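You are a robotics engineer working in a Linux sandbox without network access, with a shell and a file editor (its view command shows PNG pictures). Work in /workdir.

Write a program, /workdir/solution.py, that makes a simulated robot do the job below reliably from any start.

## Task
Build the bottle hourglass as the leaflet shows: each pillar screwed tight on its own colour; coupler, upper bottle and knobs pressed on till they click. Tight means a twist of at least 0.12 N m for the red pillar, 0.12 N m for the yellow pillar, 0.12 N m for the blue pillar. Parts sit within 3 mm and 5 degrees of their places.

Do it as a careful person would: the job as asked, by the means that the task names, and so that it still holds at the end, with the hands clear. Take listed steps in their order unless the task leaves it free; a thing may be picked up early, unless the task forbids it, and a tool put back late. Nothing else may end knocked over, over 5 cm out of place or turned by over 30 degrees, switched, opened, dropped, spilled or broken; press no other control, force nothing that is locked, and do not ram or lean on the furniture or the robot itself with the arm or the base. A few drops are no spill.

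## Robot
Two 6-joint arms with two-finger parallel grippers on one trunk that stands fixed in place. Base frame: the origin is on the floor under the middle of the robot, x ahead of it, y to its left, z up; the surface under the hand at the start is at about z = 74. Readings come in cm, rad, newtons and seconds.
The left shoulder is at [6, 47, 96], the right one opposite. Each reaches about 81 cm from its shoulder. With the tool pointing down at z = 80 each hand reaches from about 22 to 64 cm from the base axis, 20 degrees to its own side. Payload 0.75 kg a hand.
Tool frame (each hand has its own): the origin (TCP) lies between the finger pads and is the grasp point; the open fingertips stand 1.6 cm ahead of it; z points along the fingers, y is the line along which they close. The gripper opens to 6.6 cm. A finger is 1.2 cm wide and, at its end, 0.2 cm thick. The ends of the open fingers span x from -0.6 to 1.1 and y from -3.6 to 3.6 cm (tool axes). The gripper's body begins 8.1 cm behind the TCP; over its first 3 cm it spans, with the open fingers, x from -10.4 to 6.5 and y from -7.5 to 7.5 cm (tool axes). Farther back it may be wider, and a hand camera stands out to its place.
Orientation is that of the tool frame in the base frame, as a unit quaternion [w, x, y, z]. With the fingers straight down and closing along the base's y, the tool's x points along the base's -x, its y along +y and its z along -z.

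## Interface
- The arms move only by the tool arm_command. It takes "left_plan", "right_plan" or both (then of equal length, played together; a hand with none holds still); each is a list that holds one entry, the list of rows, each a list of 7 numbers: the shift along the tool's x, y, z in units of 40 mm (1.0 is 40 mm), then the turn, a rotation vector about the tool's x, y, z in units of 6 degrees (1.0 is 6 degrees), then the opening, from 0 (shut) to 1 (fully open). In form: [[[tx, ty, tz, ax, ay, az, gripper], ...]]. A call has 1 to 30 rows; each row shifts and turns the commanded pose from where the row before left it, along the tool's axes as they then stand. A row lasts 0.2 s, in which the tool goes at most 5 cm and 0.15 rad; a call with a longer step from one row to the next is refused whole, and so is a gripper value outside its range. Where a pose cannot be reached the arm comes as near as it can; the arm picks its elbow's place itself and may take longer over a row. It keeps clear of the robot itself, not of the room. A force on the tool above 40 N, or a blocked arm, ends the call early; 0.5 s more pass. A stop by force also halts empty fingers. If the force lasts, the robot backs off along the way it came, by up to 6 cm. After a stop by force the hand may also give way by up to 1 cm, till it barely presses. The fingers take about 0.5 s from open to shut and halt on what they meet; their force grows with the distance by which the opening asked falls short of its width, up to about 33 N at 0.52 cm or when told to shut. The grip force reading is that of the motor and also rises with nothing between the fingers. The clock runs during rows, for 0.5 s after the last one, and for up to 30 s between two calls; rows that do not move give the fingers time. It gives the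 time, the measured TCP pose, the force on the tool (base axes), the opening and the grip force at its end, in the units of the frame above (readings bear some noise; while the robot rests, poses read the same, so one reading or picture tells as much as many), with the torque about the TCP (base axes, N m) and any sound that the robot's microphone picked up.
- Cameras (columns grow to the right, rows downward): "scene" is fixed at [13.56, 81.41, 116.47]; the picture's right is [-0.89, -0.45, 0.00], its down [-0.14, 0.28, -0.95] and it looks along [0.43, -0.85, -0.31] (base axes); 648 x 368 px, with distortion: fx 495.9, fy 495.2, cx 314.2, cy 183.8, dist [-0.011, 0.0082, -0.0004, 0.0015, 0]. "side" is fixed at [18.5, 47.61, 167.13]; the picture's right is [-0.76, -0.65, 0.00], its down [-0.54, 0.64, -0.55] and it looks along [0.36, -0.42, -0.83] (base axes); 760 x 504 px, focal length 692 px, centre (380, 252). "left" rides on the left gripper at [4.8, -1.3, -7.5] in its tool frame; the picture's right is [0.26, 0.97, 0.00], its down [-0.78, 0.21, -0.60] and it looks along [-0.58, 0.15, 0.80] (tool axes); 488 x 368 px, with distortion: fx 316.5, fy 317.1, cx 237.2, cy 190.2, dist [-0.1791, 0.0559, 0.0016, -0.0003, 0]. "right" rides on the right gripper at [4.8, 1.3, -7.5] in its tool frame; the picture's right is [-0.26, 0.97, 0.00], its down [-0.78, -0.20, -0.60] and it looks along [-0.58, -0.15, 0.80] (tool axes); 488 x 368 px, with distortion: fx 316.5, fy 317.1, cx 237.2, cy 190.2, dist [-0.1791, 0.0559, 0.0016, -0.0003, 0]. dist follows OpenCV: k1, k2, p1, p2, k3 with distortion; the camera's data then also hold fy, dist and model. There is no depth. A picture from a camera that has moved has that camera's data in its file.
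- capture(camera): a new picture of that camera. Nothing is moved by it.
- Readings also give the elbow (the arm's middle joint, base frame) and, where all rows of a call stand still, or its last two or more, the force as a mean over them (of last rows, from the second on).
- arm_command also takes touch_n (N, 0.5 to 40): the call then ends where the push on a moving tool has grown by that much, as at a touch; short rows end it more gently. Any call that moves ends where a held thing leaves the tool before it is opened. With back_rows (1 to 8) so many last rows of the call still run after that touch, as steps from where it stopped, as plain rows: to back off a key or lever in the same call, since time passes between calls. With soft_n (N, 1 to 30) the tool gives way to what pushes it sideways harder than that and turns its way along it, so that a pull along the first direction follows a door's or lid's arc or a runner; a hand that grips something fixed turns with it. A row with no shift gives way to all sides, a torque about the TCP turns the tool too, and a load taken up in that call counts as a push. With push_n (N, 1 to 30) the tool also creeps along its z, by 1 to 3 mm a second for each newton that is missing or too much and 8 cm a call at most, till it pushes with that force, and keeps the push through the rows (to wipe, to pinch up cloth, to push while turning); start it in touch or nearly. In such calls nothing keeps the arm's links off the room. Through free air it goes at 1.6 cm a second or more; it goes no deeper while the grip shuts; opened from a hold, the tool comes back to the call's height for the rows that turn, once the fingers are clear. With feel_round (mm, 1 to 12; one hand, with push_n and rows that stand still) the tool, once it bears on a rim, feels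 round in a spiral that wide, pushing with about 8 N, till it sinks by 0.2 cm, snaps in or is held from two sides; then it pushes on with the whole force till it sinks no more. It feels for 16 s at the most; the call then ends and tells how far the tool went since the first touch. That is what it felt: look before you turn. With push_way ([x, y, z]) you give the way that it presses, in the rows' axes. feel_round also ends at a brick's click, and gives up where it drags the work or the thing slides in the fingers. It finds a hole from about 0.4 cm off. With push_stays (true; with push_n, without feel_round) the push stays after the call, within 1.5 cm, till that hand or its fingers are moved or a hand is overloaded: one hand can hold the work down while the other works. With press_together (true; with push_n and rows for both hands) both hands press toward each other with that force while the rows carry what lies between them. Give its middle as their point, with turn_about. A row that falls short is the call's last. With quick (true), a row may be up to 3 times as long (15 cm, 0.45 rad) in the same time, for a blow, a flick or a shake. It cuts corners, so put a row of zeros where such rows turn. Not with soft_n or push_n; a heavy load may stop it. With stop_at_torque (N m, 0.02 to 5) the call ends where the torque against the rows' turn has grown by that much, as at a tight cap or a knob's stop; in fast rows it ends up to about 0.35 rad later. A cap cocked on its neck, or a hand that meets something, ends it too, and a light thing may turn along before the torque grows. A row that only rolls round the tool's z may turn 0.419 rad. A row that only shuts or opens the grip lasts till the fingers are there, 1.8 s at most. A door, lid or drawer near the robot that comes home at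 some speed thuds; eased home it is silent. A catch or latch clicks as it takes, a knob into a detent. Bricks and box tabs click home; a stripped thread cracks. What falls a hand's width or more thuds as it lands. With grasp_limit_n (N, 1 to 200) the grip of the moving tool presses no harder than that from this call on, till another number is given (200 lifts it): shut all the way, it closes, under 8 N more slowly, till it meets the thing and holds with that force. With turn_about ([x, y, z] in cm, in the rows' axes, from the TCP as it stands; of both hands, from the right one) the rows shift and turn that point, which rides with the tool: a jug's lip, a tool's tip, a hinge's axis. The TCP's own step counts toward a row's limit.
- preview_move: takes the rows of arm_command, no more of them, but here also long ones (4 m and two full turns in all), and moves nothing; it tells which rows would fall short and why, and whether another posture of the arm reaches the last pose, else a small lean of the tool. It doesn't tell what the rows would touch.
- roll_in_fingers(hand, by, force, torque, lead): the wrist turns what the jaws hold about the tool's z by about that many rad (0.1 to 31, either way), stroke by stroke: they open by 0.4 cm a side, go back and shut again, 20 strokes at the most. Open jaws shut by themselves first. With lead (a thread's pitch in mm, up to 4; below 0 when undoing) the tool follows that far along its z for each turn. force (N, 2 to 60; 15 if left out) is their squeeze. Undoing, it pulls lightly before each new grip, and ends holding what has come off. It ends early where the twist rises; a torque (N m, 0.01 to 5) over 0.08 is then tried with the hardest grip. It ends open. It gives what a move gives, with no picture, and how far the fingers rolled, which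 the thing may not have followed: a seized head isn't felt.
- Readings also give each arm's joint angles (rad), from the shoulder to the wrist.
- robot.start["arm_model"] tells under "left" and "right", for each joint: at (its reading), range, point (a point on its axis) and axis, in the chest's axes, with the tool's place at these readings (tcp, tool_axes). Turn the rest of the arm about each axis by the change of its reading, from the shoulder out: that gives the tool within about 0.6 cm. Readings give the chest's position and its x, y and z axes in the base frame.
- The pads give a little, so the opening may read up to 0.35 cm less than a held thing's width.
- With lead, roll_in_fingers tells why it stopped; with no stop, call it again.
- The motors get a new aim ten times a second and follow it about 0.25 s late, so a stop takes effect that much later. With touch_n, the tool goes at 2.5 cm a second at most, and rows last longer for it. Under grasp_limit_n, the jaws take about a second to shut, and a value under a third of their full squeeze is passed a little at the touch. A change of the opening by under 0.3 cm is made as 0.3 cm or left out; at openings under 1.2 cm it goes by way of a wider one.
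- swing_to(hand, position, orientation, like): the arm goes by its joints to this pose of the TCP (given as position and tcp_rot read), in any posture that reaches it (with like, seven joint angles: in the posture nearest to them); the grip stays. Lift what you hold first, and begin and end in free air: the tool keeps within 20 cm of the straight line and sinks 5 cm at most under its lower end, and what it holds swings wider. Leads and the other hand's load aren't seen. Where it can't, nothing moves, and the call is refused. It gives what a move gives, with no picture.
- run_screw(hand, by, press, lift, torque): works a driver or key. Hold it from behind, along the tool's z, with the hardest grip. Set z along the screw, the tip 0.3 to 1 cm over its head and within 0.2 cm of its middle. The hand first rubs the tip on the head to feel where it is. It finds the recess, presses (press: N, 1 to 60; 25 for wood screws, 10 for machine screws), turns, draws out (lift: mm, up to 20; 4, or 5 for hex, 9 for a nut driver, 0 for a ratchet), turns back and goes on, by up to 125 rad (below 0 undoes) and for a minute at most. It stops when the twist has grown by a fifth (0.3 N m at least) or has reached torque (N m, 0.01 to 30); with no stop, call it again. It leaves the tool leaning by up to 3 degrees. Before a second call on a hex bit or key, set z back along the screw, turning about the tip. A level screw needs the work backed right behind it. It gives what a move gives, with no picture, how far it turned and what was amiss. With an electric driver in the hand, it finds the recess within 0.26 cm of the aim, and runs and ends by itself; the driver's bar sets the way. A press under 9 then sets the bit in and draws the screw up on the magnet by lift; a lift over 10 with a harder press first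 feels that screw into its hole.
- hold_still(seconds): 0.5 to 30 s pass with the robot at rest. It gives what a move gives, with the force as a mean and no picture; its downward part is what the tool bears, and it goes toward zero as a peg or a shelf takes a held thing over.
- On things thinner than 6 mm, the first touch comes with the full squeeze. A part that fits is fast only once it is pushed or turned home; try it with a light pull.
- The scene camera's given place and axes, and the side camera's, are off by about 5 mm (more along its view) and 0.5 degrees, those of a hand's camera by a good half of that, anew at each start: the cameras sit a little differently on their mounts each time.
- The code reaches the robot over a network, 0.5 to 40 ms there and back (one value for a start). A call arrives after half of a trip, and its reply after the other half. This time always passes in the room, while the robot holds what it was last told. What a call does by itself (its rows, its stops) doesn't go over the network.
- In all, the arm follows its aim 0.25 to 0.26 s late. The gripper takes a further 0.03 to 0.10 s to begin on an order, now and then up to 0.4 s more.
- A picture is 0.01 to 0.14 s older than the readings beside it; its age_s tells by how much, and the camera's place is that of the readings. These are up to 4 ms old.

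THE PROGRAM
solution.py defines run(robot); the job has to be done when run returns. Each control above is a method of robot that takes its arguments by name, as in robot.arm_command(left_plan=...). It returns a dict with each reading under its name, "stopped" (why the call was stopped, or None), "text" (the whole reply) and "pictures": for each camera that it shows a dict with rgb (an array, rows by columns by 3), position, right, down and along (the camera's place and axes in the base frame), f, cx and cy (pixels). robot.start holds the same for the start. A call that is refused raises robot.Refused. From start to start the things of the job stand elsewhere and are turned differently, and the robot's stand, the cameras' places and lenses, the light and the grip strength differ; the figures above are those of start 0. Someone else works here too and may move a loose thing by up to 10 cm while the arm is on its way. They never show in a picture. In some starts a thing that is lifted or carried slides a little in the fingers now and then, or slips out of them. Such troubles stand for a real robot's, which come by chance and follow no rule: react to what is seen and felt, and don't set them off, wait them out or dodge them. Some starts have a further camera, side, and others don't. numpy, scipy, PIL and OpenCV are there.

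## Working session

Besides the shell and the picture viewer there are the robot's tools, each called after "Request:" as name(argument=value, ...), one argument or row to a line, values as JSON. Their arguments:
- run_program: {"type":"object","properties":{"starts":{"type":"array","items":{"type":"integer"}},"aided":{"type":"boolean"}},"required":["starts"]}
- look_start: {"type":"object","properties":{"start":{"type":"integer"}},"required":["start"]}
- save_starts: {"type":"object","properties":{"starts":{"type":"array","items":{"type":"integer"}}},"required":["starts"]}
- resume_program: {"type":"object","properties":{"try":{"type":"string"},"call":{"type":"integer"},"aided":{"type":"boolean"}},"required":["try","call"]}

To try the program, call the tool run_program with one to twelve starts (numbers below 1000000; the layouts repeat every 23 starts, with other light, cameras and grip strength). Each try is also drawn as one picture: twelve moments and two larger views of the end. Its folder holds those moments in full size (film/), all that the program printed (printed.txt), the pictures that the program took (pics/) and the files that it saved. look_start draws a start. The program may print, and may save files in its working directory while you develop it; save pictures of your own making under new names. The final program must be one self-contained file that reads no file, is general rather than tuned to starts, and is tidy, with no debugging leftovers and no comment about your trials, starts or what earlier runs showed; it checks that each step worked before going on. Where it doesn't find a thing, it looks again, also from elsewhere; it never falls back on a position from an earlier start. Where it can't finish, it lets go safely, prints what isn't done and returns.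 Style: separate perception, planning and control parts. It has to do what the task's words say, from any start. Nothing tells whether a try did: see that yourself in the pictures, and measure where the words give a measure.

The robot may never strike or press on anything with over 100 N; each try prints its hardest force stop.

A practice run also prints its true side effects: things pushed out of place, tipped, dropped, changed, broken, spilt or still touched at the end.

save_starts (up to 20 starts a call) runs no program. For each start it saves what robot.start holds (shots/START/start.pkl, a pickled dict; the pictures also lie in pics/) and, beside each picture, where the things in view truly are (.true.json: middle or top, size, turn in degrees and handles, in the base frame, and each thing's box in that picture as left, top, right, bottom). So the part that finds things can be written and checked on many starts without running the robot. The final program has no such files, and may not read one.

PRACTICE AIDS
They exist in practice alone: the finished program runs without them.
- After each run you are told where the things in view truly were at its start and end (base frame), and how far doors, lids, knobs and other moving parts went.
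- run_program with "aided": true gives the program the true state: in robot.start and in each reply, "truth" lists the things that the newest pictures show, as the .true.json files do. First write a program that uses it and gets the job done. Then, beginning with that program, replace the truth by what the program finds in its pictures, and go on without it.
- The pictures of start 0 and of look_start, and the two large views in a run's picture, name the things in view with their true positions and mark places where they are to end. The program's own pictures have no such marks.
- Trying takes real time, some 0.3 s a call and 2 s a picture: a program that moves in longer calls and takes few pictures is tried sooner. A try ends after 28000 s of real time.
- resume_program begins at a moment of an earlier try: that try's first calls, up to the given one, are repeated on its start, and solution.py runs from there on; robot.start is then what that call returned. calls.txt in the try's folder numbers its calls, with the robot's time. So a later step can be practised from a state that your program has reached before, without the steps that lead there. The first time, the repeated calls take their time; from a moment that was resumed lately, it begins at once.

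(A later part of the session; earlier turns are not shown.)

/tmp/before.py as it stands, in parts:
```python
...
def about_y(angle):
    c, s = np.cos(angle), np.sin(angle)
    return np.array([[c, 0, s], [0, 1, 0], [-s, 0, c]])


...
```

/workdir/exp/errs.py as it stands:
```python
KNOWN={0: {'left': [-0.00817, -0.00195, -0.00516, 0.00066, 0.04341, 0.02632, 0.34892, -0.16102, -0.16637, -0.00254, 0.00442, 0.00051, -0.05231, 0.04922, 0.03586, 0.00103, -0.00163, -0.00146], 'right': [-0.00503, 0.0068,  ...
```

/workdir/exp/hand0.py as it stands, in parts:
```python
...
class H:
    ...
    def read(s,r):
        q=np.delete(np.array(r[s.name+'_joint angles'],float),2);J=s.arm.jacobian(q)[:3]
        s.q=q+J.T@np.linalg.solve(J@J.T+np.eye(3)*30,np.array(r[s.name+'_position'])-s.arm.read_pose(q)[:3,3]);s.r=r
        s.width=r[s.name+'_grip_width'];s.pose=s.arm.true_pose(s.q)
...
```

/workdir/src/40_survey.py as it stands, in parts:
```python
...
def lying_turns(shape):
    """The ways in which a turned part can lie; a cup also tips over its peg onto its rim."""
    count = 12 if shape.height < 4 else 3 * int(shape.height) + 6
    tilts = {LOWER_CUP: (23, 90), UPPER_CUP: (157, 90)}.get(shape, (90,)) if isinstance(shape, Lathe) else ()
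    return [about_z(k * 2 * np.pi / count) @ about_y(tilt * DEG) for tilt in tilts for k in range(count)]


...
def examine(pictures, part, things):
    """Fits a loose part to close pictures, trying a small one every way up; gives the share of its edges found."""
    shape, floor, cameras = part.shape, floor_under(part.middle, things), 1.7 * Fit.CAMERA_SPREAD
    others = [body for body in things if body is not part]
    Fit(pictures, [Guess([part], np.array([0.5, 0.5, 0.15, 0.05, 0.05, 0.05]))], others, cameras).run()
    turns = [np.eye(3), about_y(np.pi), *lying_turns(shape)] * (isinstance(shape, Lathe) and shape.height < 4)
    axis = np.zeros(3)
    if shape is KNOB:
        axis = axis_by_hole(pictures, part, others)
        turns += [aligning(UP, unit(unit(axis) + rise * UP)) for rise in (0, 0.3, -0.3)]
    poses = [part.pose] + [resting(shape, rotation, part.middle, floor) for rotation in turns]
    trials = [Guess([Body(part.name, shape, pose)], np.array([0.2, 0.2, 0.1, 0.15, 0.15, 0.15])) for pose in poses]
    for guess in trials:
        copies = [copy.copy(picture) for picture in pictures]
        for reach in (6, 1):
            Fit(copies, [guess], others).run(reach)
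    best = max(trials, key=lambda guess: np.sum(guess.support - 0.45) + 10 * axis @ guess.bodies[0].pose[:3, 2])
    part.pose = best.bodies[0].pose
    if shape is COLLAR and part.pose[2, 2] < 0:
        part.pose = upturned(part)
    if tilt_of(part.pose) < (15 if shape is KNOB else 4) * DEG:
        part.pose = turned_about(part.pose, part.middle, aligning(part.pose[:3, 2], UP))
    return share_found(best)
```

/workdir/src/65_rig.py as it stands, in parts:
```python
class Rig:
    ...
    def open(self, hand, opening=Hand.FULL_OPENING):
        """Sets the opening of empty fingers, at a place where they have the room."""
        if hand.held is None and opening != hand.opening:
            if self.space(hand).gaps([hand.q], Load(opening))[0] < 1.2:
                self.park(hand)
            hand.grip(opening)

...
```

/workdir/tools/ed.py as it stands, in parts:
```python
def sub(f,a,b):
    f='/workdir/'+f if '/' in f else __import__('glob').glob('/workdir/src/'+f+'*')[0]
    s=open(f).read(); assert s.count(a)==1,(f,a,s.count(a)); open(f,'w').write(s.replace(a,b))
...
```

```bash
cd /workdir && python - <<'E'
exec(open('/workdir/tools/ed.py').read())
sub('40',"""    turns = [np.eye(3), about_y(np.pi), *lying_turns(shape)] * (isinstance(shape, Lathe) and shape.height < 4)
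""","""    turns = [np.eye(3), about_y(np.pi), *lying_turns(shape)] if isinstance(shape, Lathe) and shape.height < 4 else []
""")
E
cat src/70_looking.py; cat src/75_steps.py
```

```text
# ======================================================================================
# Looking: taking the cameras to where the perception needs them
# ======================================================================================

HIGH_VIEWS = ((0, 55, 0), (30, 50, 40), (0, 65, 90), (20, 70, 150), (0, 40, 0), (-30, 50, -40), (0, 65, -90))
LOW_VIEWS = ((0, 45, 0), (40, 35, 20), (-30, 35, -20), (0, 55, 90), (10, 70, -140), (0, 70, 150))
CLOSE_VIEWS = ((25, 45, 0), (-25, 45, 0), (0, 60, 0), (0, 35, 0), (0, 75, 150), (50, 35, 0), (-50, 35, 0))
ROUND_VIEWS = ((55, 35, 0), (-55, 35, 0), (0, 80, 150))
UNSURE = 0.36
OWN_CAMERA = np.array([0.01] * 3 + [0.02 * DEG] * 3)


def calibrate(rig, hand, views, distance, moved=False):
    """Looks at the foot from several sides, which tells where it is and how the arm errs; counts the sightings."""
    foot, calibration, count = rig.foot, rig.calibration, 0
    for view in views:
        picture = rig.view(hand, [50, -4, 76] if foot.pose is None else foot.middle, distance, *view)
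        pose = None if picture is None else find_foot(picture, rig.frame[1:])
        if pose is None:
            continue
        if foot.pose is None:
            foot.pose = pose
        if (moved or not calibration.places
                or calibration.knows(hand.arm) and np.linalg.norm((pose - calibration.foot_pose)[:3, 3]) > 4):
            calibration.new_place(pose)
            moved = False
        rig.move_frame(pose)
        count += calibration.add(picture, [foot], rig.frame)
        rig.move_frame(calibration.foot_pose)
    return count


def find_frame(rig, hand):
    """Looks for the frame till it is seen, farther and farther from where it last stood."""
    if calibrate(rig, hand, HIGH_VIEWS[:2], 24, moved=True):
        return
    for target in itertools.product((50, 34, 62), (0, -18, 18), [TABLE]):
        picture = rig.view(hand, target, 30)
        pose = None if picture is None else find_foot(picture, rig.frame[1:])
        if pose is not None:
            rig.foot.pose = pose if rig.foot.pose is None else rig.foot.pose
            rig.move_frame(pose)
            if calibrate(rig, hand, HIGH_VIEWS[:2], 24, moved=True):
                return
    raise Setback("the foot is not to be seen")


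def overview(rig, hand, area, swerve=0):
    """Pictures that cover an area of the table."""
    ticks = [np.linspace(low + 7, high - 7, int((high - low) / 17) + 1) for low, high in area]
    pictures = []
    for k, x in enumerate(ticks[0]):
        for y in ticks[1][::1 - 2 * (k % 2)]:
            reach = np.hypot(x - hand.arm.shoulder[0], y - hand.arm.shoulder[1])
            pictures.append(rig.view(hand, [x, y, 75], 28, swerve, np.clip(112 - reach, 42, 75) - abs(swerve) / 3))
    return [picture for picture in pictures if picture is not None]


def survey(rig, hand):
    """Finds the tray and the parts on a hand's side."""
    side = hand.arm.side
    area, tray = [(31, 71), sorted((2 * side, 50 * side))], []
    missing = [part for part in rig.parts if part.side == side]
    for swerve in (0, 25, -25):
        pictures = overview(rig, hand, area, swerve)
        if not tray:
            tray = find_tray(pictures, side, rig.things)
            rig.trays += tray
            hand.arm.cast = colour_cast(pictures, tray[0]) if tray else hand.arm.cast
        find_parts(pictures, missing, area, rig.things)
        missing = [part for part in missing if part.pose is None]
        if tray and not missing:
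            break


def sight_neighbours(rig, pictures, part):
    """Fits the tray and the loose parts close to a part to its pictures, so that the gaps between them are known."""
    groups = [[body for body in rig.trays if body.pose[1, 3] * side > 0] for side in (LEFT, RIGHT)]
    groups += [[other] for other in rig.things if other in rig.parts and other not in (part, *rig.frame)]
    guesses = [Guess(bodies, np.array([0.2, 0.2, 0.01, 0.001, 0.001, 0.006]), part.middle) for bodies in groups
               if any(body.shape.distance(transform(inverse(body.pose), part.middle[None])) < 6 for body in bodies)]
    before = {body: body.pose for guess in guesses for body in guess.bodies}
    Fit(pictures, [Guess([part], STILL)] + guesses, rig.things).run()
    say('neighbours', [(g.bodies[0].name[:6], len(g.support), round(float(share_found(g)), 2), (g.bodies[0].pose - before[g.bodies[0]])[:3, 3]) for g in guesses])
    for body in [body for guess in guesses if share_found(guess) < LIKELY for body in guess.bodies]:
        body.pose = before[body]


def look_closely(rig, hand, part):
    """Whether a loose part is where it was thought to be; if so, its pose is now known closely."""
    def take(views, count):
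        shots = (rig.view(hand, part.middle, 11 + 0.7 * part.shape.height, *view) for view in views)
        return list(itertools.islice(filter(None, shots), count))

    pictures = take(np.roll(CLOSE_VIEWS, -rig.setbacks, axis=0), 2)
    found = len(pictures) > 0 and examine(pictures, part, rig.things) > 0.5
    if found and part.shape is KNOB and tilt_of(part.pose) > 0.1:
        found = examine(pictures + take(ROUND_VIEWS, 3), part, rig.things) > 0.5
    say('examined', part.name, found, part.middle, round(tilt_of(part.pose) / DEG))
    if found:
        sight_neighbours(rig, pictures, part)
    return found


def confirm(rig, hand, part):
    """Looks closely at a part that has been spotted; other parts thought to lie there are forgotten if it is."""
    mistaken = {other: other.pose for other in rig.things
                if other in rig.parts and other not in (part, *rig.frame) and overlaps(other, [part])}
    for other in mistaken:
        other.pose = None
    if look_closely(rig, hand, part):
        return True
    for other, pose in mistaken.items():
        other.pose = pose
    return False


def search(rig, hand, part):
    """Finds a loose part: where it was last seen, round that place, or anywhere."""
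    areas = [[(24, 72), sorted((-6 * part.side, 50 * part.side))], [(24, 72), (-26, 26)]]
    if part.pose is not None:
        if confirm(rig, hand, part):
            return
        areas.insert(0, [(middle - 16, middle + 16) for middle in part.middle[:2]])
    for area, swerve in zip(areas + areas, [0] * len(areas) + [25] * len(areas)):
        part.pose = None
        rig.unseen = [Body("the lost part", box((18, 100), (-80, 80), (0, TRAY_FLOOR + part.shape.height)), np.eye(4))]
        try:
            pictures = overview(rig, hand, area, swerve)
        finally:
            rig.unseen = []
        for things in (rig.things, rig.frame + rig.trays):
            find_parts(pictures, [part], area, things)
            if part.pose is not None and confirm(rig, hand, part):
                return
    part.pose = None
    raise Setback(f"the {part.name} is not to be seen")


def choose_cup(rig, hand, cup):
    """The cups are alike, so they change roles if the one found for the foot lies peg up."""
    other = next(part for part in rig.parts if part.shape is UPPER_CUP)
    if tilt_of(cup.pose) > 2:
        cup.pose, other.pose = other.pose, upturned(cup)
        search(rig, hand, cup)


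def sight_part(rig, hand, part):
    """Finds a loose part just ahead of the fingers; gives the motion by which it is off."""
    before, guess = part.pose, Guess([part], np.array([0.4, 0.4, 0.12, 0.01, 0.01, 0.02]))
    picture = hand.shoot()
    for reach in (28, 2):
        Fit([picture], [guess], rig.things, OWN_CAMERA).run(reach)
    if share_found(guess) < 0.35:
        part.pose = before
        if len(guess.support) > 25:
            raise Setback(f"the {part.name} is no longer where it was")
    return part.pose @ inverse(before)


def find_in_fingers(pictures, hand, things, spread):
    """Tries the held part turned in the fingers and slid down in them, and keeps what suits the pictures best."""
    part, pinch, axes = hand.held, transform(hand.pose, FINGERTIPS), hand.pose[:3, :3]
    down, start = unit(axes[:, 1] * axes[2, 1] - UP), hand.pose @ hand.hold
    poses = [shifted(turned_about(start, pinch, turn(axes[:, 1] * angle * DEG)), slide * down)
             for angle in (0, -7, 7, -15, 15, -26, 26) for slide in np.arange(0, part.shape.height / 7, 0.8)]
    trials = [Guess([Body(part.name, part.shape, pose)], spread, pinch, axes) for pose in poses]
    for guess in trials:
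        copies = [copy.copy(picture) for picture in pictures]
        for reach in (16, 2):
            Fit(copies, [guess], [body for body in things if body is not part], OWN_CAMERA).run(reach)
    part.pose = max(trials, key=lambda guess: np.sum(guess.support - 0.35)).bodies[0].pose


def sight_frame(rig, hand, watched=(), loose=()):
    """Measures the frame, loose parts on it and what the hand holds, all as they lie to that hand.

    `watched` are pictures by the other hand. It gives the guesses, the frame's first.
    """
    pictures = [hand.shoot(), *watched]
    cameras = np.array([OWN_CAMERA] + [1.5 * Fit.CAMERA_SPREAD] * len(watched))
    rig.move_frame(make_pose([*rig.foot.pose[:2, 3], TABLE], about_z(heading(rig.foot.pose[:, 0]))))
    guesses = [Guess(list(dict.fromkeys([*rig.frame, *loose])), np.array([0.35, 0.35, 0.1, 0.003, 0.003, 0.03]))]
    held = []
    if hand.held is not None:
        turns = [0.02, 0.06, 0.02] if hand.held.shape is not KNOB else [0.1 if watched else 0.003] * 3
        held = [Guess([hand.held], np.array([0.2, 0.05, 0.2, *turns]), hand.pose[:3, 3], hand.pose[:3, :3])]
    for reach in (28, 2):
        Fit(pictures, guesses + held, rig.things, cameras).run(reach)
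    if held and share_found(held[0]) < 0.5:
        say('find_in_fingers', share_found(held[0]))
        find_in_fingers(pictures, hand, rig.things, held[0].spread)
        Fit(pictures, guesses + held, rig.things, cameras).run(2)
    if loose:
        guesses[0].bodies = [body for body in rig.frame if body not in loose]
        guesses += [Guess([body], np.array([0.15, 0.15, 0.3, 0.02, 0.02, 0.02])) for body in loose]
        Fit(pictures, guesses + held, rig.things, cameras).run(12)
    if held and share_found(held[0]) > UNSURE:
        hand.hold = inverse(hand.pose) @ hand.held.pose
    say('sight', [(len(g.support), round(float(share_found(g)), 2)) for g in guesses + held])
    return guesses + held


def watch(rig, hand, postures):
    """Pictures by the other hand, from those of the postures that it can reach while this one keeps still."""
    pictures = []
    for q in postures:
        try:
            rig.travel(hand.other, q, first=False)
        except NoWay:
            continue
        pictures.append(hand.other.shoot())
    return pictures


def plan_watching(rig, hand, part):
    """Where the other hand can watch the lower end of a part without standing in this one's way out.

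    A knob is watched from below, since only its hole shows how it leans.
    """
    rig.open(hand.other)
    far = hand.arm.nearest_posture(hand.way_out[-1], hand.q) if hand.way_out else None
    room = rig.space(hand.other).bodies + ([] if far is None else hand.arm.bodies(far, hand.FULL_OPENING))
    rim = transform(part.pose, part.shape.points[part.shape.points[:, 2] < 1.1])
    occluders = hand.bodies() + opaque([body for body in rig.things if body is not part])
    for elevations in [(-30, -18)] * (part.shape is KNOB and part is hand.held) + [(15, 30, 45)]:
        postures = watching_postures(Space(hand.other.arm, room), np.vstack([rim, rim - 0.4 * UP]), occluders,
                                     hand.other.load, elevations)
        if postures:
            break
    return postures


def sight_load(rig, hand):
    """Measures the frame and the hold on a part, and gives the frame's guess.

    Where the hand's own picture leaves the hold in doubt, the other hand looks too.
    """
    hold = hand.hold
    frame, load = sight_frame(rig, hand)
    if share_found(load) < 0.5:
        hand.hold, hand.held.pose = hold, hand.pose @ hold
        frame = sight_frame(rig, hand, watch(rig, hand, plan_watching(rig, hand, hand.held)))[0]
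        rig.park(hand.other)
    return frame


# ======================================================================================
# The steps of the leaflet
# ======================================================================================

# Readings of the wrist, N m; up to 0.1 of them is its own friction.
SEATED_TWIST, TIGHT_TWIST = 0.17, 0.23


def look_round(rig):
    """Calibrates both arms on the foot and finds the trays and the parts.

    The first hand looks again after the second, since the arms only agree if the foot has stood still.
    """
    rig.calibration, rig.trays = Calibration([hand.arm for hand in rig.hands]), []
    for hand in rig.hands:
        if hand.pose[2, 3] < 106:
            hand.move(shifted(hand.pose, (107 - hand.pose[2, 3]) * UP))
    for hand, views in ((rig.left, HIGH_VIEWS), (rig.right, HIGH_VIEWS), (rig.left, HIGH_VIEWS[1::-1])):
        rig.park(hand.other)
        if calibrate(rig, hand, views, 24) < len(views) // 2:
            find_frame(rig, hand)
            raise Setback("the foot was not where it was looked for")
    if not rig.calibration.agrees():
        raise Setback("the foot has been moved")
    for hand in rig.hands:
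        survey(rig, hand)
    rig.unseen = []


def slide_foot(rig, hand):
    """Slides the foot by its middle hole along its path."""
    way = way_onto(rig.space(hand, alone=True), rig.foot, rig.foot, [0], (74, 68, 62, 56, 50))
    rig.open(hand, 0)
    rig.travel(hand, way[-1], way)
    before = rig.foot.pose
    if share_found(sight_frame(rig, hand)[0]) < 0.45:
        raise Setback("the foot is no longer where it was")
    hand.go_in(way, rig.foot.pose @ inverse(before))
    if share_found(sight_frame(rig, hand)[0]) < UNSURE:
        raise Setback("the foot is no longer where it was")
    hole, path = transform(rig.foot.pose, UP * FOOT.height), foot_path(rig.foot, rig.things, rig.left.arm.shoulder)
    entry = shifted(hand.pose, hole - transform(hand.pose, FINGERTIPS))
    for offset in at_height(np.vstack([np.zeros(2), circle(0.2, 4)]), 0):
        hand.land(shifted(entry, offset), FINGERTIPS, 0.8)
        start = hand.pose
        say('hole', offset, transform(start, FINGERTIPS) - hole)
        if transform(start, FINGERTIPS)[2] < hole[2] - 0.2:
            break
    else:
        raise Setback("the fingertips missed the hole in the foot")
    swivels = [about_z(heading([*spot, 0] - hand.arm.shoulder) - heading(hole - hand.arm.shoulder)) for spot in path]
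    poses = [shifted(turned_about(start, hole, swivel), [*spot - hole[:2], 0]) for spot, swivel in zip(path, swivels)]
    hand.way_out = [poses[-1], shifted(poses[-1], 4 * UP)]
    hand.move(*poses[3:], poses[-1], pace=0.6, force=5 * unit([*path[-1] - path[0], 0]) - 7 * UP)
    say('slid', transform(hand.pose, FINGERTIPS) - [*path[-1], hole[2]])
    hand.relax()
    rig.move_frame(shifted(rig.foot.pose, (transform(hand.pose, FINGERTIPS) - hole) * [1, 1, 0]))
< truncated lines 307-372 >
...nd.width
    hand.attempts, hand.drifts = 0, []
    hand.way_out = hand.poses_at(stance.loaded, motion)
    hand.withdraw()


def drag(rig, hand, part, way, shift):
    """Drags a collar along, with a corner of the shut fingertips in its hole."""
    rig.open(hand, 0)
    rig.travel(hand, way[-1], way)
    hand.go_in(way, sight_part(rig, hand, part))
    sight_part(rig, hand, part)
    entry = shifted(hand.pose, transform(part.pose, part.shape.height * UP) - transform(hand.pose, FINGER_CORNER))
    hand.land(entry, FINGER_CORNER, 0.35)
    end = shifted(hand.pose, shift)
    hand.way_out = [shifted(pose, shift) for pose in [hand.pose, *hand.way_out]]
    hand.move(end, pace=0.4, force=2 * unit(shift) - 4 * UP)
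    say('dragged', shift, (hand.pose - end)[:3, 3], (hand.pose - entry)[:3, 3])
    part.pose = shifted(part.pose, shift)
    hand.relax()
    hand.withdraw()


def pick(rig, hand, part):
    """Takes a part that has been found so that it can be seated; one that lies badly is first moved."""
    for count in range(4):
        space = rig.space(hand, [part], alone=True)
        transfer = plan_transfer(space, part, rig.foot)
        hemmed_in = part.shape is COLLAR and (transfer is None or count == 0 and rig.setbacks % 3 == 2)
        dragging = hemmed_in and plan_dragging(space, part, rig.foot)
        if dragging:
            drag(rig, hand, part, *dragging)
        else:
            transfer = transfer or plan_transfer(space, part, rig.foot, GRAZING)
            if transfer is None:
                break
            take(rig, hand, part, transfer)
            if transfer.rest is None:
                return
            set_down(rig, hand, [transfer.rest])
        search(rig, hand, part)
    raise Setback(f"the {part.name} cannot be taken as it lies")


def target_of(rig, part):
    """The part's seat, over its base as that truly stands."""
    if part.base is rig.foot or part.shape is YOKE:
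        return rig.foot.pose @ part.seat
    return part.base.pose @ inverse(part.base.seat) @ part.seat


def bring(rig, hand, part):
    """Carries the held part to just over its seat; gives the stance there."""
    for _ in range(4):
        grip, space = Grip(inverse(hand.hold), hand.width, part.grips[0].opening), rig.space(hand, alone=True)
        stance = seating_stance(space, part, grip, rig.foot) or seating_stance(space, part, grip, rig.foot, GRAZING)
        if stance is None:
            put_away(rig, hand)
            raise Setback(f"the {part.name} cannot be seated as it is held")
        rig.travel(hand, stance.loaded[-1], stance.loaded + stance.empty)
        frame = sight_load(rig, hand)
        if len(frame.support) > 40 and share_found(frame) < UNSURE:
            find_frame(rig, hand.other)
            if len(rig.frame) <= 4:
                place_foot(rig)
            continue
        planned = hand.arm.true_pose(stance.q)
        motion = onto(planned @ hand.hold, shifted(rig.foot.pose @ part.seat, part.drop * UP), part.shape)
        say('bring', difference(motion @ planned, planned))
        if still_fits(rig.space(hand, alone=True), stance.loaded, motion, hand.width):
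            hand.way_out = hand.poses_at(stance.loaded, motion)
            over = hand.way_out[0][2, 3] + part.depth - part.drop + HOVER - 0.1
            hand.move(*[pose for pose in hand.way_out[::-1] if pose[2, 3] > over], pace=0.8)
            return stance
    raise Setback(f"the {part.name} was not brought to its seat")


def line_up(rig, hand, part, postures):
    """Measures the held part against its seat and turns it true, hovering."""
    bases = [part.base] * (part.base is not rig.foot)
    for _ in range(3):
        guesses = sight_frame(rig, hand, watch(rig, hand, postures), bases)
        postures.reverse()
        if min(share_found(guesses[0]), share_found(guesses[-1])) < UNSURE:
            raise Setback(f"the {part.name} is not seen over its seat")
        if bases and part.base is rig.frame[-1] and len(guesses[1].support) > 100 and share_found(guesses[1]) < 0.3:
            raise Setback(f"the {rig.frame.pop().name} has left its seat")
        motion = onto(part.pose, shifted(target_of(rig, part), (part.depth + HOVER) * UP), part.shape)
        if np.linalg.norm(turn_vector(motion[:3, :3])) < (0.12 if part.shape is KNOB else 0.06):
            return
        hand.move(motion @ hand.pose, pace=0.5)


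def enter(rig, hand, part, postures):
    """Lowers the held part till it has begun to go on; where it rests on a rim, it is lined up and set down anew.

    It is aimed a little short, since on a rim it slides ahead as the wrist gives, and against the sideways drift
    of the landings before.
    """
    for scatter in (0, 0.03, 0.06):
        line_up(rig, hand, part, postures)
        entry = onto(part.pose, shifted(target_of(rig, part), part.depth * UP), part.shape) @ hand.pose
        ahead, aside = hand.pose[:3, 2], hand.pose[:3, 1]
        drift = np.clip(sum(hand.drifts) / (len(hand.drifts) + 1), -0.1, 0.1)
        mouth, offset = hand.hold[:3, 3], (CHANCE.normal(0, scatter, 3) - 0.07 * ahead - drift * aside) * [1, 1, 0]
        hand.land(shifted(entry, offset), mouth, 0.45)
        miss = transform(hand.pose, mouth) - transform(entry, mouth)
        hand.drifts.append((miss - offset) @ aside)
        say('enter', offset, miss)
        if -0.25 < miss[2] < 0.3:
            hand.work_in(shifted(entry, offset - 0.4 * UP), mouth, 3, 0.5)
            say('stir', transform(hand.pose, mouth) - transform(entry, mouth), hand.force)
        if transform(hand.pose, mouth)[2] < transform(entry, mouth)[2] - 0.25:
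            return
        hand.goal = hand.q
        hand.move(shifted(hand.pose, HOVER * UP), pace=0.5)
    raise Setback(f"the {part.name} does not go onto its seat")


def press(hand, home, point, most, clicks):
    """Pushes down at a pose, harder and harder, till a click is heard or a part without one is there; tells whether."""
    aim, hand.heard = home, ""
    for force in np.arange(2, most + 1, 3):
        if force < 6:
            hand.work_in(aim, point, force, 0.3)
        else:
            hand.push(aim, force)
        miss = (hand.pose - home)[:3, 3]
        done, sliding = hand.clicked if clicks else miss[2] < 0.15, miss[2] < -0.7
        if done or sliding or force + 3 > most: say('press', force, miss, hand.force, hand.width, hand.heard)
        if done or sliding:
            break
        aim = shifted(aim, -0.7 * miss * [1, 1, 0])
        aim = shifted(home, np.clip((aim - home)[:3, 3], -0.5, 0.5))
    hand.relax()
    return done


def true_up(rig, hand, part):
    """Sets the held top of the stack of bottles upright over the middle of the foot."""
    for _ in range(2):
        guesses = sight_frame(rig, hand, [hand.other.shoot()])
        seat = rig.foot.pose @ part.seat
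        motion = onto(part.pose, shifted(seat, (part.pose - seat)[2, 3] * UP), part.shape)
        shift = np.linalg.norm(transform(motion, part.middle) - part.middle)
        say('true_up', transform(motion, part.middle) - part.middle, turn_vector(motion[:3, :3]))
        if min(map(share_found, guesses)) < UNSURE or shift < 0.15 and tilt_of(motion) < 2.5 * DEG:
            return
        hand.work_in(motion @ hand.pose, hand.hold[:3, 3], 2, 0.2)
        hand.relax()


def sits(rig, hand, part, postures, leeway=0.25):
    """Whether a part is seen to sit at its seat; in doubt the other hand looks from elsewhere too."""
    pictures = []
    for q in postures or [hand.other.q]:
        part.pose = rig.foot.pose @ part.seat
        pictures += watch(rig, hand, [q])
        guess = sight_frame(rig, hand, pictures, [part])[1]
        off = inverse(rig.foot.pose @ part.seat) @ part.pose
        say('seated', part.name, share_found(guess), off[:3, 3], tilt_of(off) / DEG)
        in_place = np.linalg.norm(off[:2, 3]) < 0.3 and off[2, 3] < leeway and tilt_of(off) < 4 * DEG
        if in_place and share_found(guess) > LIKELY:
            return True
    return False


def mount(rig, part):
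    """Takes a part to its seat, presses it home, lets go and checks that it sits; a poor hold is given up."""
    hand = rig.hand_for(part)
    if hand.held is not part or hand.attempts >= 3:
        put_away(rig, hand)
        search(rig, hand, part)
        if np.linalg.norm((part.pose - rig.foot.pose @ part.seat)[:3, 3]) < 0.8 and sits(rig, hand, part, []):
            rig.frame.append(part)
            return
        if part.shape is LOWER_CUP:
            choose_cup(rig, hand, part)
        pick(rig, hand, part)
    hand.attempts += 1
    stance = bring(rig, hand, part)
    postures = plan_watching(rig, hand, part)
    enter(rig, hand, part, postures)
    home = onto(part.pose, shifted(target_of(rig, part), part.drop * UP), part.shape) @ hand.pose
    with contextlib.suppress(Setback):
        is_home = press(hand, home, hand.hold[:3, 3], part.force, part.clicks)
        if is_home and part.shape in (COUPLER, EMPTY_BOTTLE, UPPER_CUP):
            true_up(rig, hand, part)
    if part.clicks and hand.clicked:
        rig.frame.append(part)
        rig.loose.discard(part)
    elif part.clicks and part.shape is not KNOB:
        raise Setback(f"the {part.name} does not click")
    release(hand, part.grips[0].opening, stance.empty)
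    seen = sits(rig, hand, part, postures, 0.6 if part.clicks else 0.25)
    if part not in rig.frame:
        if not seen:
            raise Setback(f"the {part.name} does not sit")
        rig.frame.append(part)
    elif not seen:
        part.pose = rig.foot.pose @ part.seat


def press_on(rig, part):
    """Makes a knob click that has slid in the fingers instead, with the fingertips on its top."""
    hand, opening = rig.hand_for(part), 0.6
    way = way_onto(rig.space(hand, alone=True), part, rig.foot, [0], (85, 75, 65, 55), opening)
    rig.open(hand, opening)
    rig.travel(hand, way[-1], way)
    before = rig.foot.pose
    sight_frame(rig, hand)
    hand.go_in(way, rig.foot.pose @ inverse(before))
    if sits(rig, hand, part, plan_watching(rig, hand, part), 0.6):
        top = shifted(hand.pose, transform(part.pose, part.shape.height * UP) - transform(hand.pose, FINGERTIPS))
        hand.land(top, FINGERTIPS, 0.15)
        if press(hand, top, FINGERTIPS, FIRM_PUSH, True):
            rig.loose.remove(part)
        say('top', hand.clicked)
        hand.move(hand.way_out[0], pace=0.5)
    hand.withdraw()
    if part in rig.loose:
        raise Setback(f"the {rig.frame.pop().name} does not click")
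    part.pose = rig.foot.pose @ part.seat


def twist_stroke(rig, hand, pillar, chunks, limit, squeeze):
    """Takes the knurl anew and turns it clockwise, chunk by chunk, up to a twist; gives the greatest twist felt.

    The chunks are short, since a knurl that slips for long rolls out of the pads, and one that is held off the
    wrist's axis drags the foot about.
    """
    sight_part(rig, hand, pillar)
    hand.home_in(make_pose(transform(pillar.pose, KNURL), hand.arm.true_pose(hand.goal)[:3, :3]), 0.12)
    hand.grip(0, squeeze)
    start, width, peak = hand.pose[:3, 3], hand.width, 0.0
    if abs(width - 2.05) > 0.35:
        raise Setback("the fingers missed the knurl")
    for chunk in chunks:
        hand.roll(chunk)
        peak = max(peak, hand.twist)
        say('twist', hand.twist, hand.width, hand.pose[:3, 3] - start, round(hand.aim[5] - hand.q[5], 4))
        if peak > limit or hand.width < width - 0.15 or np.linalg.norm(hand.pose[:3, 3] - start) > 0.5:
            break
    hand.grip(3.6)
    return peak


def screw_in(rig, hand, pillar):
    """Turns a pillar till it comes up hard, then slowly on till it is tight; tells whether it is."""
    for _ in range(10):
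        hand.roll_to(-2.8)
        if twist_stroke(rig, hand, pillar, [(0.4, 0.2, 0.1)] * 8, SEATED_TWIST, 22) > SEATED_TWIST:
            hand.roll_to(-0.4)
            if twist_stroke(rig, hand, pillar, [(0.08, 0.07)] * 5, TIGHT_TWIST + 0.09, 25) > TIGHT_TWIST:
                return True
    return False


def tighten(rig, pillar):
    """Screws a pillar in from above, stroke by stroke, while the other hand holds the foot down."""
    hand, holder = rig.left, rig.right
    way = way_to_knurl(rig.space(hand, alone=True), pillar)
    swept = [body for roll in np.linspace(-2.8, 2.8, 8) for body in hand.arm.bodies(way[0] + np.eye(6)[5] * roll, 3.6)]
    room = Space(holder.arm, rig.space(holder, alone=True).bodies + swept + hand.arm.bodies(way[-1], 3.6))
    descent = way_onto(room, rig.foot, rig.foot, (2.5, 4, 5), (30, 36, 27))
    rig.open(holder, 0)
    rig.travel(holder, descent[-1], descent)
    before = rig.foot.pose
    if share_found(sight_frame(rig, holder)[0]) < UNSURE:
        find_frame(rig, holder)
        raise Setback("the foot is no longer where it was")
    holder.go_in(descent, rig.foot.pose @ inverse(before))
    holder.move(shifted(holder.pose, -0.9 * UP), pace=0.5, force=-19 * UP)
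    say('holder', holder.force, transform(inverse(rig.foot.pose) @ holder.pose, FINGERTIPS))
    rig.move_frame(before)
    rig.open(hand, 3.6)
    rig.travel(hand, way[-1], first=False)
    hand.go_in(way, sight_part(rig, hand, pillar))
    tight = screw_in(rig, hand, pillar)
    if tight:
        pillar.seat = make_pose([*pillar.seat[:2, 3], TIGHT_PILLAR])
        rig.loose.remove(pillar)
    pillar.pose = rig.foot.pose @ pillar.seat
    hand.roll_to(0)
    hand.withdraw()
    holder.move(holder.way_out[0], pace=0.5)
    sight_frame(rig, holder, [hand.shoot()])
    holder.withdraw()
    rig.park(holder)
    if not tight:
        raise Setback(f"the {pillar.name} does not get tight")


def back_off(rig):
    """Brings both hands into free air; fingers that hold something fixed let go first."""
    for hand in rig.hands:
        for _ in range(3):
            try:
                if hand.held is None and hand.width > hand.opening + 0.3:
                    hand.grip(hand.width + 1.0)
                hand.withdraw()
                break
            except Setback as setback:
                print("Backing off:", setback)
                hand.way_out = [hand.pose, hand.pose @ make_pose([0, 0, -3])]
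        hand.way_out = []


def persist(rig, step, *arguments, tries=12):
    """Does a step; after a setback the hands back off and it is begun anew."""
    for rig.setbacks in range(tries):
        try:
            return step(rig, *arguments)
        except Setback as setback:
            print("Setback:", setback)
            say('RETRY', setback)
            back_off(rig)
            if rig.setbacks == tries - 1:
                raise


def fit_up_to(rig, last):
    """Mounts and tightens whatever is not done yet, up to a part."""
    for part in rig.parts[:rig.parts.index(last) + 1]:
        if part not in rig.frame:
            mount(rig, part)
        if part in rig.loose:
            (press_on if part.clicks else tighten)(rig, part)


def clear_hands(rig):
    for hand in rig.hands:
        put_away(rig, hand)
        rig.park(hand)
```

```bash
cd /workdir && cat src/90_run.py exp/g1.py exp/dev.py exp/tail.py go.sh final.sh; wc -l src/*.py
```

```text
def run(robot):
    rig = Rig(robot)
    try:
        persist(rig, look_round)
        persist(rig, place_foot)
        for part in rig.parts:
            persist(rig, fit_up_to, part)
    except Setback:
        print("Not mounted:", ", ".join(part.name for part in rig.parts if part not in rig.frame) or "nothing")
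        print("Not tight or clicked:", ", ".join(part.name for part in rig.parts if part in rig.loose) or "nothing")
    else:
        print("The hourglass is built.")
    with contextlib.suppress(Setback):
        persist(rig, clear_hands, tries=3)
def inject(rig,robot):
    G=globals();rng=np.random.default_rng(int(robot.start['left_position'][0]*100)+int(robot.start['right_position'][2]*100)*7)
    drops={rig.parts[rng.choice(g)] for g in INJECT};mode=rng.integers(SWAPS) if SWAPS else 9
    say('INJECT',[p.name for p in drops],mode)
    b0,l0=bring,look_round
    def bring2(rig,hand,part):
        if part in drops:
            drops.remove(part)
            with contextlib.suppress(Setback): hand.move(shifted(hand.pose,rng.uniform(2,14)*UP))
            say('DROP',part.name,hand.pose[:3,3]);hand.grip(hand.width+1.5);hand.grip(0)
        return b0(rig,hand,part)
    def look2(rig):
        l0(rig)
        if mode<2: a,b=rig.parts[3],rig.parts[7];a.pose,b.pose=b.pose,a.pose
    G['bring'],G['look_round']=bring2,look2
    if mode==1: G['choose_cup']=lambda *a:None
def run(robot):
    rig,tag=resume(robot) if robot.start['t']>5 else (Rig(robot),'start')
    rig.setbacks=0;rig.loose={p for p in rig.loose if p.shape not in(COUPLER,EMPTY_BOTTLE)}
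    weak=globals().get('WEAK') and int(robot.start['left_position'][0]*100)%WEAK==0;say('weak',weak)
    for p in rig.parts:
        if p.clicks and weak: p.force=5.5
    if globals().get('INJECT'): inject(rig,robot)
    S=[('start',None),('surveyed',lambda:(persist(rig,look_round),say('missing',[p.name for p in rig.parts if p.pose is None]))),('calibrated',lambda:(persist(rig,place_foot),say('foot',rig.foot.pose[:2,3],np.array(rig.calibration.surprises).round(0))))]
    for p in rig.parts:
        S+=[('mounted '+p.name,lambda p=p:(persist(rig,fit_up_to,p),report(rig,p.name)))]
    S+=[('clear',lambda:(persist(rig,clear_hands),report(rig,'all')))]
    tag=tag.replace('tight','mounted')
    for name,f in S[[n for n,_ in S].index(tag)+1:]:
        f();checkpoint(name)
        if name==globals().get('UNTIL'): break
run=guarded(run)


import pickle,io,os,traceback,time
np.set_printoptions(precision=2,suppress=True,linewidth=200)
class DEV: rig=None;robot=None;f=None;npic=0;names=None
def _names():
    if DEV.names is None:
        N={}
        for k,v in list(globals().items()):
            if isinstance(v,(Lathe,Plate,Convex)): N['S:'+k]=v
        for k,v in PILLARS.items(): N['P:'+k]=v
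        for k,sd in (('FRAME_TRAY',1),('BOTTLE_TRAY',-1)):
            for i,b in enumerate(TRAY_FITTINGS[sd]): N['T:%s%d'%(k,i)]=b.shape
        for k,v in list(globals().items()):
            if isinstance(v,type) and v.__module__==Hand.__module__: N['C:'+k]=v
        N['U']=Rig.UNSEEN;DEV.names=N
    return DEV.names
class _P(pickle.Pickler):
    def persistent_id(s,o):
        if o is DEV.robot and o is not None: return 'robot'
        if isinstance(o,Gripper): return 'G:%d'%o.side
        return s.ids.get(id(o))
_grip=functools.cache(lambda s:Gripper(s))
class _U(pickle.Unpickler):
    def persistent_load(s,k):
        if k=='robot': return DEV.robot
        if k[:2]=='G:': return _grip(int(k[2:]))
        return _names()[k]
def dumps(o):
    b=io.BytesIO();p=_P(b);p.ids={id(v):k for k,v in _names().items()};p.dump(o);return b.getvalue()
Rig.setbacks=0
def loads(b): return _U(io.BytesIO(b)).load()
def note(**e):
    if DEV.f is None: DEV.f=open('log.pkl','wb')
    pickle.dump(e,DEV.f);DEV.f.flush()
def say(*a): note(kind='say',text=' '.join(str(x) for x in a),t=DEV.rig.left.reply['t'] if DEV.rig else 0)
_call=Hand.call
def _logged(self,control,**a):
    try: _call(self,control,**a)
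    except Setback as e: say('SETBACK',e);raise
    finally:
        self.reply={k:v for k,v in self.reply.items() if k not in('pictures','truth','arm_model')};self.other.reply=self.reply
        note(kind='swing' if 'position' in a else 'rows',h=self.name,q=self.q,qc=self.q if 'position' in a else self.aim,goal=self.goal,pose=self.pose,r=self.reply)
Hand.call=_logged
_shoot=Hand.shoot
def _shot(self):
    cap=self.robot.capture;got={}
    class Spy:
        Refused=self.robot.Refused
        def capture(s,**a): got.update(cap(**a));return got
    r,self.robot=self.robot,Spy()
    try: P=_shoot(self)
    finally: self.robot=r
    P.index=DEV.npic;P.truth=DEV.truth=got.get('truth');d=got['pictures'][self.name]
    for h in DEV.rig.hands: h.reply={k:v for k,v in h.reply.items() if k not in('pictures','truth','arm_model')}
    note(kind='pic',index=DEV.npic,h=self.name,t=self.reply['t'],pic={k:v for k,v in d.items() if k!='rgb'},truth=got.get('truth'),rig=dumps(DEV.rig));DEV.npic+=1
    return P
Hand.shoot=_shot
_init=Rig.__init__
def _rinit(self,robot):
    DEV.robot=robot;_init(self,robot);DEV.rig=self
Rig.__init__=_rinit
def checkpoint(tag,obj=None): note(kind='state',tag=tag,t=DEV.rig.left.reply['t'],rig=dumps(DEV.rig),obj=dumps(obj))
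def read_log(run):
    f=open(f'/workdir/runs/{run}/log.pkl','rb');o=[]
    while True:
        try: o.append(pickle.load(f))
        except EOFError: return o
def restore(robot,run):
    DEV.robot=robot;e=[e for e in read_log(run) if 'rig' in e and e['t']<=robot.start['t']+0.01][-1]
    rig=DEV.rig=loads(e['rig'])
    for h in rig.hands: h.take_readings(robot.start)
    print('restored',e['kind'],e.get('tag'),e['t'],robot.start['t']);return rig
def tr(truth,name,near=None):
    c=[t for t in truth or [] if name in t['name']]
    if near is not None: c.sort(key=lambda t:np.linalg.norm(np.array(t['centre'])-near))
    return c and (np.array(c[0]['centre']),c[0]['tilt'],c[0]['yaw'])
def true_bodies(truth,M):
    B=[]
    for t in truth:
        n=t['name'];c=np.array(t['centre'],float);R=about_z((t["yaw"]-90*(3<t["tilt"]<177))*DEG)@about_y(t["tilt"]*DEG)
        sh=PILLARS[n.split()[0]] if 'pillar' in n else {'hourglass foot':FOOT,'brass collar':COLLAR,'three-armed yoke':YOKE,'cork cup':LOWER_CUP if t['tilt']<90 else UPPER_CUP,'sand-filled mini bottle':SAND_BOTTLE,'ball knob':KNOB,'neck coupler':COUPLER,'empty mini bottle':EMPTY_BOTTLE}[n]
        if sh is UPPER_CUP: R=R@about_y(np.pi)
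        if sh in(FOOT,YOKE): R=R@about_z(np.pi/2)
        if sh is YOKE: c=c-1.3*R[:,0]
        b=Body(n,sh,M@make_pose(c-R[:,2]*sh.height/2,R));b.tilted=R[2,2]<0.99;B.append(b)
    return B
def truth0(s):
    import glob,json
    o={}
    for f in glob.glob(f'/workdir/shots/{s}/pics/*.true.json'):
        for t in json.load(open(f))['things']: o[t['name'],tuple(t['centre'])]=t
    return list(o.values())
def alignment(rig,start):
    f=tr(truth0(start%23),'foot');p=rig.calibration.places[0];d=wrapped(p[2]-(f[2]+90)*DEG)
    return make_pose([*p[:2],0],about_z(0.5*d))@make_pose([-f[0][0],-f[0][1],0])
def guarded(f):
    def run(robot):
        try: f(robot)
        except Exception as e:
            tb=traceback.format_exc();say('EXC',tb[-420:].replace('\n',' / '))
        say('cpu',time.process_time());checkpoint('end')
    return run
def restore_at(robot,run):
    rig=restore(robot,run)
    for e in read_log(run):
        if 'r' in e and e['r']['t']<=robot.start['t']+0.05: h=getattr(rig,e['h']);h.aim,h.goal=e['qc'],e['goal']
    return rig
def report(rig,tag):
    t=DEV.robot.capture(camera='scene').get('truth') or [];note(kind='capture')
    f=tr(t,'foot');say('TRUTH',tag,f,[(x['name'][:8],(np.array(x['centre'])-f[0]).round(2).tolist(),x['tilt'])+(x['yaw']-f[2],)*('pillar' in x['name']) for x in t if f and np.linalg.norm(np.array(x['centre'])[:2]-f[0][:2])<8 and 'foot' not in x['name'] and (tag=='all' or any(w in x['name'] for w in tag.split()[:2] if len(w)>2))])
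def resume(robot):
    import glob
    DEV.robot=robot;C=[]
    for d in sorted(glob.glob('/workdir/runs/*'))[::-1]:
        if not os.path.exists(d+'/log.pkl') or int(os.path.basename(d)[:3])<28: continue
        try: L=read_log(os.path.basename(d))
        except Exception: continue
        for e in L:
            if e['kind']=='state' and abs(e['t']-robot.start['t'])<2.5 and e['tag']!='end':
                rig=loads(e['rig']);C.append((max(np.abs(np.delete(robot.start[h.name+'_joint angles'],2)-h.q).max() for h in rig.hands),len(C),d,e['tag'],rig))
        if C and min(C)[0]<0.004: break
    miss,_,d,tag,rig=min(C);DEV.rig=rig;print('resumed',d,tag,round(miss,4));assert miss<0.05
    for h in rig.hands: h.take_readings(robot.start)
    for h in rig.hands:
        if h.play.terms.shape[1]==4: o=h.play;h.play=JointPlay(h.arm);h.play.terms[:,:4]=o.terms;h.play.covariance[:,:4,:4]=o.covariance
    for old,new in zip(rig.parts,leaflet(rig.foot)):
        for k in ('grips','depth','force','clicks','lean','drop','handles')+('seat',)*(old not in rig.frame): setattr(old,k,getattr(new,k))
    return rig,tag
Hand.attempts=0
def refresh_trays(rig):
    F=[b for b in rig.trays if b.name=='tray floor'];rig.trays=[Body(b.name,b.shape,f.pose@b.pose) for f in F for b in TRAY_FITTINGS[1 if f.pose[1,3]>0 else -1]]
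run=guarded(run)
#!/bin/bash
cd /workdir; cat src/[0-8]* exp/dev.py exp/g1.py exp/tail.py > solution.py; echo "UNTIL='$1'" >> solution.py; python -c "import solution"
#!/bin/bash
cd /workdir; cat src/[0-9]* | grep -v -E '^\s*(if .*: )?say\(' | python -c "
import sys,re
s=re.sub(r'\n{4,}','\n\n\n',sys.stdin.read()); sys.stdout.write(s)" > solution.py; python -c "import solution" && grep -c 'say(' solution.py; wc -l solution.py
    20 src/00_head.py
    97 src/10_geometry.py
   227 src/20_shapes.py
   149 src/25_arm.py
    12 src/28_colours.py
   322 src/30_vision.py
   114 src/35_calibration.py
   184 src/40_survey.py
   223 src/50_planning.py
   271 src/55_parts.py
   289 src/60_hand.py
    78 src/65_rig.py
   247 src/70_looking.py
   458 src/75_steps.py
    16 src/90_run.py
  2707 total
```

```bash
cd /workdir && ./go.sh '' && cat exp/lib.py && ls runs | tail -30 | head -40; python tools/lint.py | tail
```

```text
import glob,pickle,sys,json,os,time
for _f in sorted(glob.glob('/workdir/src/[0-8]*.py'))+['/workdir/exp/dev.py']: exec(compile(open(_f).read(),_f,'exec'))
sys.path.insert(0,'/workdir/tools'); from mont import mont
def load_start(s): return pickle.load(open(f'/workdir/shots/{s}/start.pkl','rb'))
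def proj(pic,Pc):
    x=Pc[...,0]/Pc[...,2];y=Pc[...,1]/Pc[...,2];k1,k2,p1,p2,_=pic.get('dist',np.zeros(5));r=x*x+y*y;f=1+k1*r+k2*r*r
    return np.stack([pic['f']*(x*f+2*p1*x*y+p2*(r+2*x*x))+pic['cx'],pic.get('fy',pic['f'])*(y*f+p1*(r+2*y*y)+2*p2*x*y)+pic['cy']],-1)
def plane(P,o,ex,ey,xr,yr,ppc,step=1,gamma=0.65):
    xs=np.arange(xr[0],xr[1],1/ppc);ys=np.arange(yr[1],yr[0],-1/ppc);uv=P.project(o+xs[None,:,None]*ex+ys[:,None,None]*ey).astype(np.float32)
    im=cv2.remap(np.ascontiguousarray(P.raw[...,::-1]),uv[...,0],uv[...,1],cv2.INTER_CUBIC);im=(255*(im/255.)**gamma).astype(np.uint8);ov=im.copy()
    for x in np.arange(np.ceil(xr[0]/step)*step,xr[1],step):
        u=int(round((x-xr[0])*ppc));cv2.line(ov,(u,0),(u,2000),(255,255,0),1);cv2.putText(im,'%g'%x,(u+2,12),0,0.35,(0,0,255),1)
    for y in np.arange(np.ceil(yr[0]/step)*step,yr[1],step):
        u=int(round((yr[1]-y)*ppc));cv2.line(ov,(0,u),(2000,u),(255,255,0),1);cv2.putText(im,'%g'%y,(2,u-2),0,0.35,(0,0,255),1)
    return cv2.addWeighted(im,0.8,ov,0.2,0)
exec(open('/workdir/exp/errs.py').read())
def arms(s):
    st=load_start(s);A={h:ArmModel(h,st) for h in('left','right')}
    for h in A: A[h].errors=np.array(KNOWN[s][h])
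    return A
def mkpic(data,arm,q,rb=()):
    P=Picture(data,arm,q,list(rb));P.raw=data['rgb'];return P
def pic004(name,A):
    p=json.load(open(f'/workdir/runs/004_start0/pics/{name}.json'));p['rgb']=cv2.imread(f'/workdir/runs/004_start0/pics/{name}.png')[...,::-1].copy()
    a=A[name.split('_')[1]];C=camera_pose(p);q=min(a.readings_for(C@inverse(a.mount)),key=lambda q:abs(q[3])+0.3*abs(q[5]))
    return mkpic(p,a,q)
def draw(P,bodies,scale=2,others=None,flip=True,crop=None,step=4.0,gamma=0.8):
    im=cv2.resize((255*(np.clip(P.raw,0,255)/255.)**gamma).astype(np.uint8)[...,::-1],None,fx=scale,fy=scale,interpolation=cv2.INTER_CUBIC)
    for b in bodies:
        if isinstance(b.shape,Convex): continue
        e=P.edges(b,bodies if others is None else others,step)
        for u in P.project(e.points): cv2.circle(im,tuple(np.round(((u+0.5)*scale-0.5)*8).astype(int).tolist()),int(3+1.5*scale),(0,255,0),-1,cv2.LINE_AA,3)
    if crop is not None:
        c=np.round(P.project(crop[0])*scale).astype(int);h=int(crop[1]*scale*P.focal[0]/np.linalg.norm(crop[0]-P.camera[:3,3]))
        im=cv2.getRectSubPix(im,(2*h,2*h),tuple(c.astype(float)))
        if len(crop)>2: im=cv2.resize(im,(crop[2],crop[2]),interpolation=cv2.INTER_AREA)
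    return np.ascontiguousarray(im[::-1,::-1]) if flip and P.camera[2,1]>0 else im
def log(run): return pickle.load(open(f'/workdir/runs/{run}/log.pkl','rb'))
class Run:
    def __init__(s,name):
        s.name=name=os.path.basename(glob.glob('/workdir/runs/'+name)[-1]);s.log=read_log(name);s.pics=[e for e in s.log if e['kind']=='pic'];s.start=int(name.split('start')[1])
        s.files=[f for f in sorted(glob.glob(f'/workdir/runs/{name}/pics/*.png'),key=lambda f:int(os.path.basename(f).split('_')[0])) if not os.path.basename(f).startswith('000_') and 'scene' not in f and 'side' not in f][-len(s.pics):]
    def rig(s,i): return loads(s.pics[i]['rig'])
    def state(s,tag): return loads([e for e in s.log if e['kind']=='state' and e['tag']==tag][-1]['rig'])
    def pic(s,i,errors_of=None):
        e=s.pics[i];rig=s.rig(i);h=getattr(rig,e['h'])
        if errors_of:
            for a,b in zip(rig.hands,errors_of.hands): a.arm.errors=b.arm.errors
        P=mkpic(dict(e['pic'],rgb=cv2.imread(s.files[i])[...,::-1].copy()),h.arm,h.q,[b for b in h.bodies() if b.name=='finger']+h.other.bodies());P.rig=rig;P.truth=e['truth'];P.index=i;return P
    def says(s):
        for e in s.log:
            if e['kind']=='say': print('%6.1f'%e['t'],e['text'])
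def truth0(s):
    o={}
    for f in glob.glob(f'/workdir/shots/{s}/pics/*.true.json'):
        for t in json.load(open(f))['things']: o[t['name'],tuple(t['centre'])]=t
    return list(o.values())
def align(R,rig=None):
    """true base -> calibrated frame, from the foot at start"""
    rig=rig or R.state('end');f=tr(truth0(R.start%23),'foot');p=rig.calibration.places[0]
    d=wrapped(p[2]-(f[2]+90)*DEG)
    y=np.mean([-h.arm.side*h.arm.errors[0]+h.arm.errors[11] for h in rig.hands])
    return make_pose([*p[:2],0],about_z(0.5*d))@make_pose([-f[0][0],-f[0][1],0])
SURVEYS=['024_start0','024_start8']+['025_start%d'%s for s in (26,28,37,39,40,19,21,1,2,11)]
def call_of(run,t):
    import re
    L=[l for l in open(f'/workdir/runs/{run}/calls.txt')]
    return L
def limiting(space,q,load):
    g=[(float(Space(space.arm,[b]).gaps([q],load,False)[0]),b.name) for b in space.bodies]+[(float(Space(space.arm,ROOM[1:]).gaps([q],load)[0]),'table')]
    g=min(g);return '%s %.1f'%(g[1][:10],g[0])
061_start931
061_start933
061_start934
061_start937
061_start938
061_start940
062_start1153
062_start1157
062_start1158
062_start1159
062_start1160
062_start1162
062_start1165
062_start1166
062_start1167
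062_start1169
062_start1171
062_start1172
063_start1380
063_start1381
063_start1382
063_start1384
063_start1385
063_start1386
063_start1391
063_start1392
063_start1393
063_start1394
063_start1398
063_start1400
2734         note(kind='swing' if 'position' in a else 'rows',h=self.name,q=self.q,qc=self.q if 'position' in a else self.aim,goal=self.goal,pose=self.pose,r=self.reply)
2747     note(kind='pic',index=DEV.npic,h=self.name,t=self.reply['t'],pic={k:v for k,v in d.items() if k!='rgb'},truth=got.get('truth'),rig=dumps(DEV.rig));DEV.npic+=1
2773         sh=PILLARS[n.split()[0]] if 'pillar' in n else {'hourglass foot':FOOT,'brass collar':COLLAR,'three-armed yoke':YOKE,'cork cup':LOWER_CUP if t['tilt']<90 else UPPER_CUP,'sand-filled mini bottle':SAND_BOTTLE,'ball knob':KNOB,'neck coupler':COUPLER,'empty mini bottle':EMPTY_BOTTLE}[n]
2802     f=tr(t,'foot');say('TRUTH',tag,f,[(x['name'][:8],(np.array(x['centre'])-f[0]).round(2).tolist(),x['tilt'])+(x['yaw']-f[2],)*('pillar' in x['name']) for x in t if f and np.linalg.norm(np.array(x['centre'])[:2]-f[0][:2])<8 and 'foot' not in x['name'] and (tag=='all' or any(w in x['name'] for w in tag.split()[:2] if len(w)>2))])
2812                 rig=loads(e['rig']);C.append((max(np.abs(np.delete(robot.start[h.name+'_joint angles'],2)-h.q).max() for h in rig.hands),len(C),d,e['tag'],rig))
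2817         if h.play.terms.shape[1]==4: o=h.play;h.play=JointPlay(h.arm);h.play.terms[:,:4]=o.terms;h.play.covariance[:,:4,:4]=o.covariance
2819         for k in ('grips','depth','force','clicks','lean','drop','handles')+('seat',)*(old not in rig.frame): setattr(old,k,getattr(new,k))
2823     F=[b for b in rig.trays if b.name=='tray floor'];rig.trays=[Body(b.name,b.shape,f.pose@b.pose) for f in F for b in TRAY_FITTINGS[1 if f.pose[1,3]>0 else -1]]
2825     G=globals();rng=np.random.default_rng(int(robot.start['left_position'][0]*100)+int(robot.start['right_position'][2]*100)*7)
2847     S=[('start',None),('surveyed',lambda:(persist(rig,look_round),say('missing',[p.name for p in rig.parts if p.pose is None]))),('calibrated',lambda:(persist(rig,place_foot),say('foot',rig.foot.pose[:2,3],np.array(rig.calibration.surprises).round(0))))]
```

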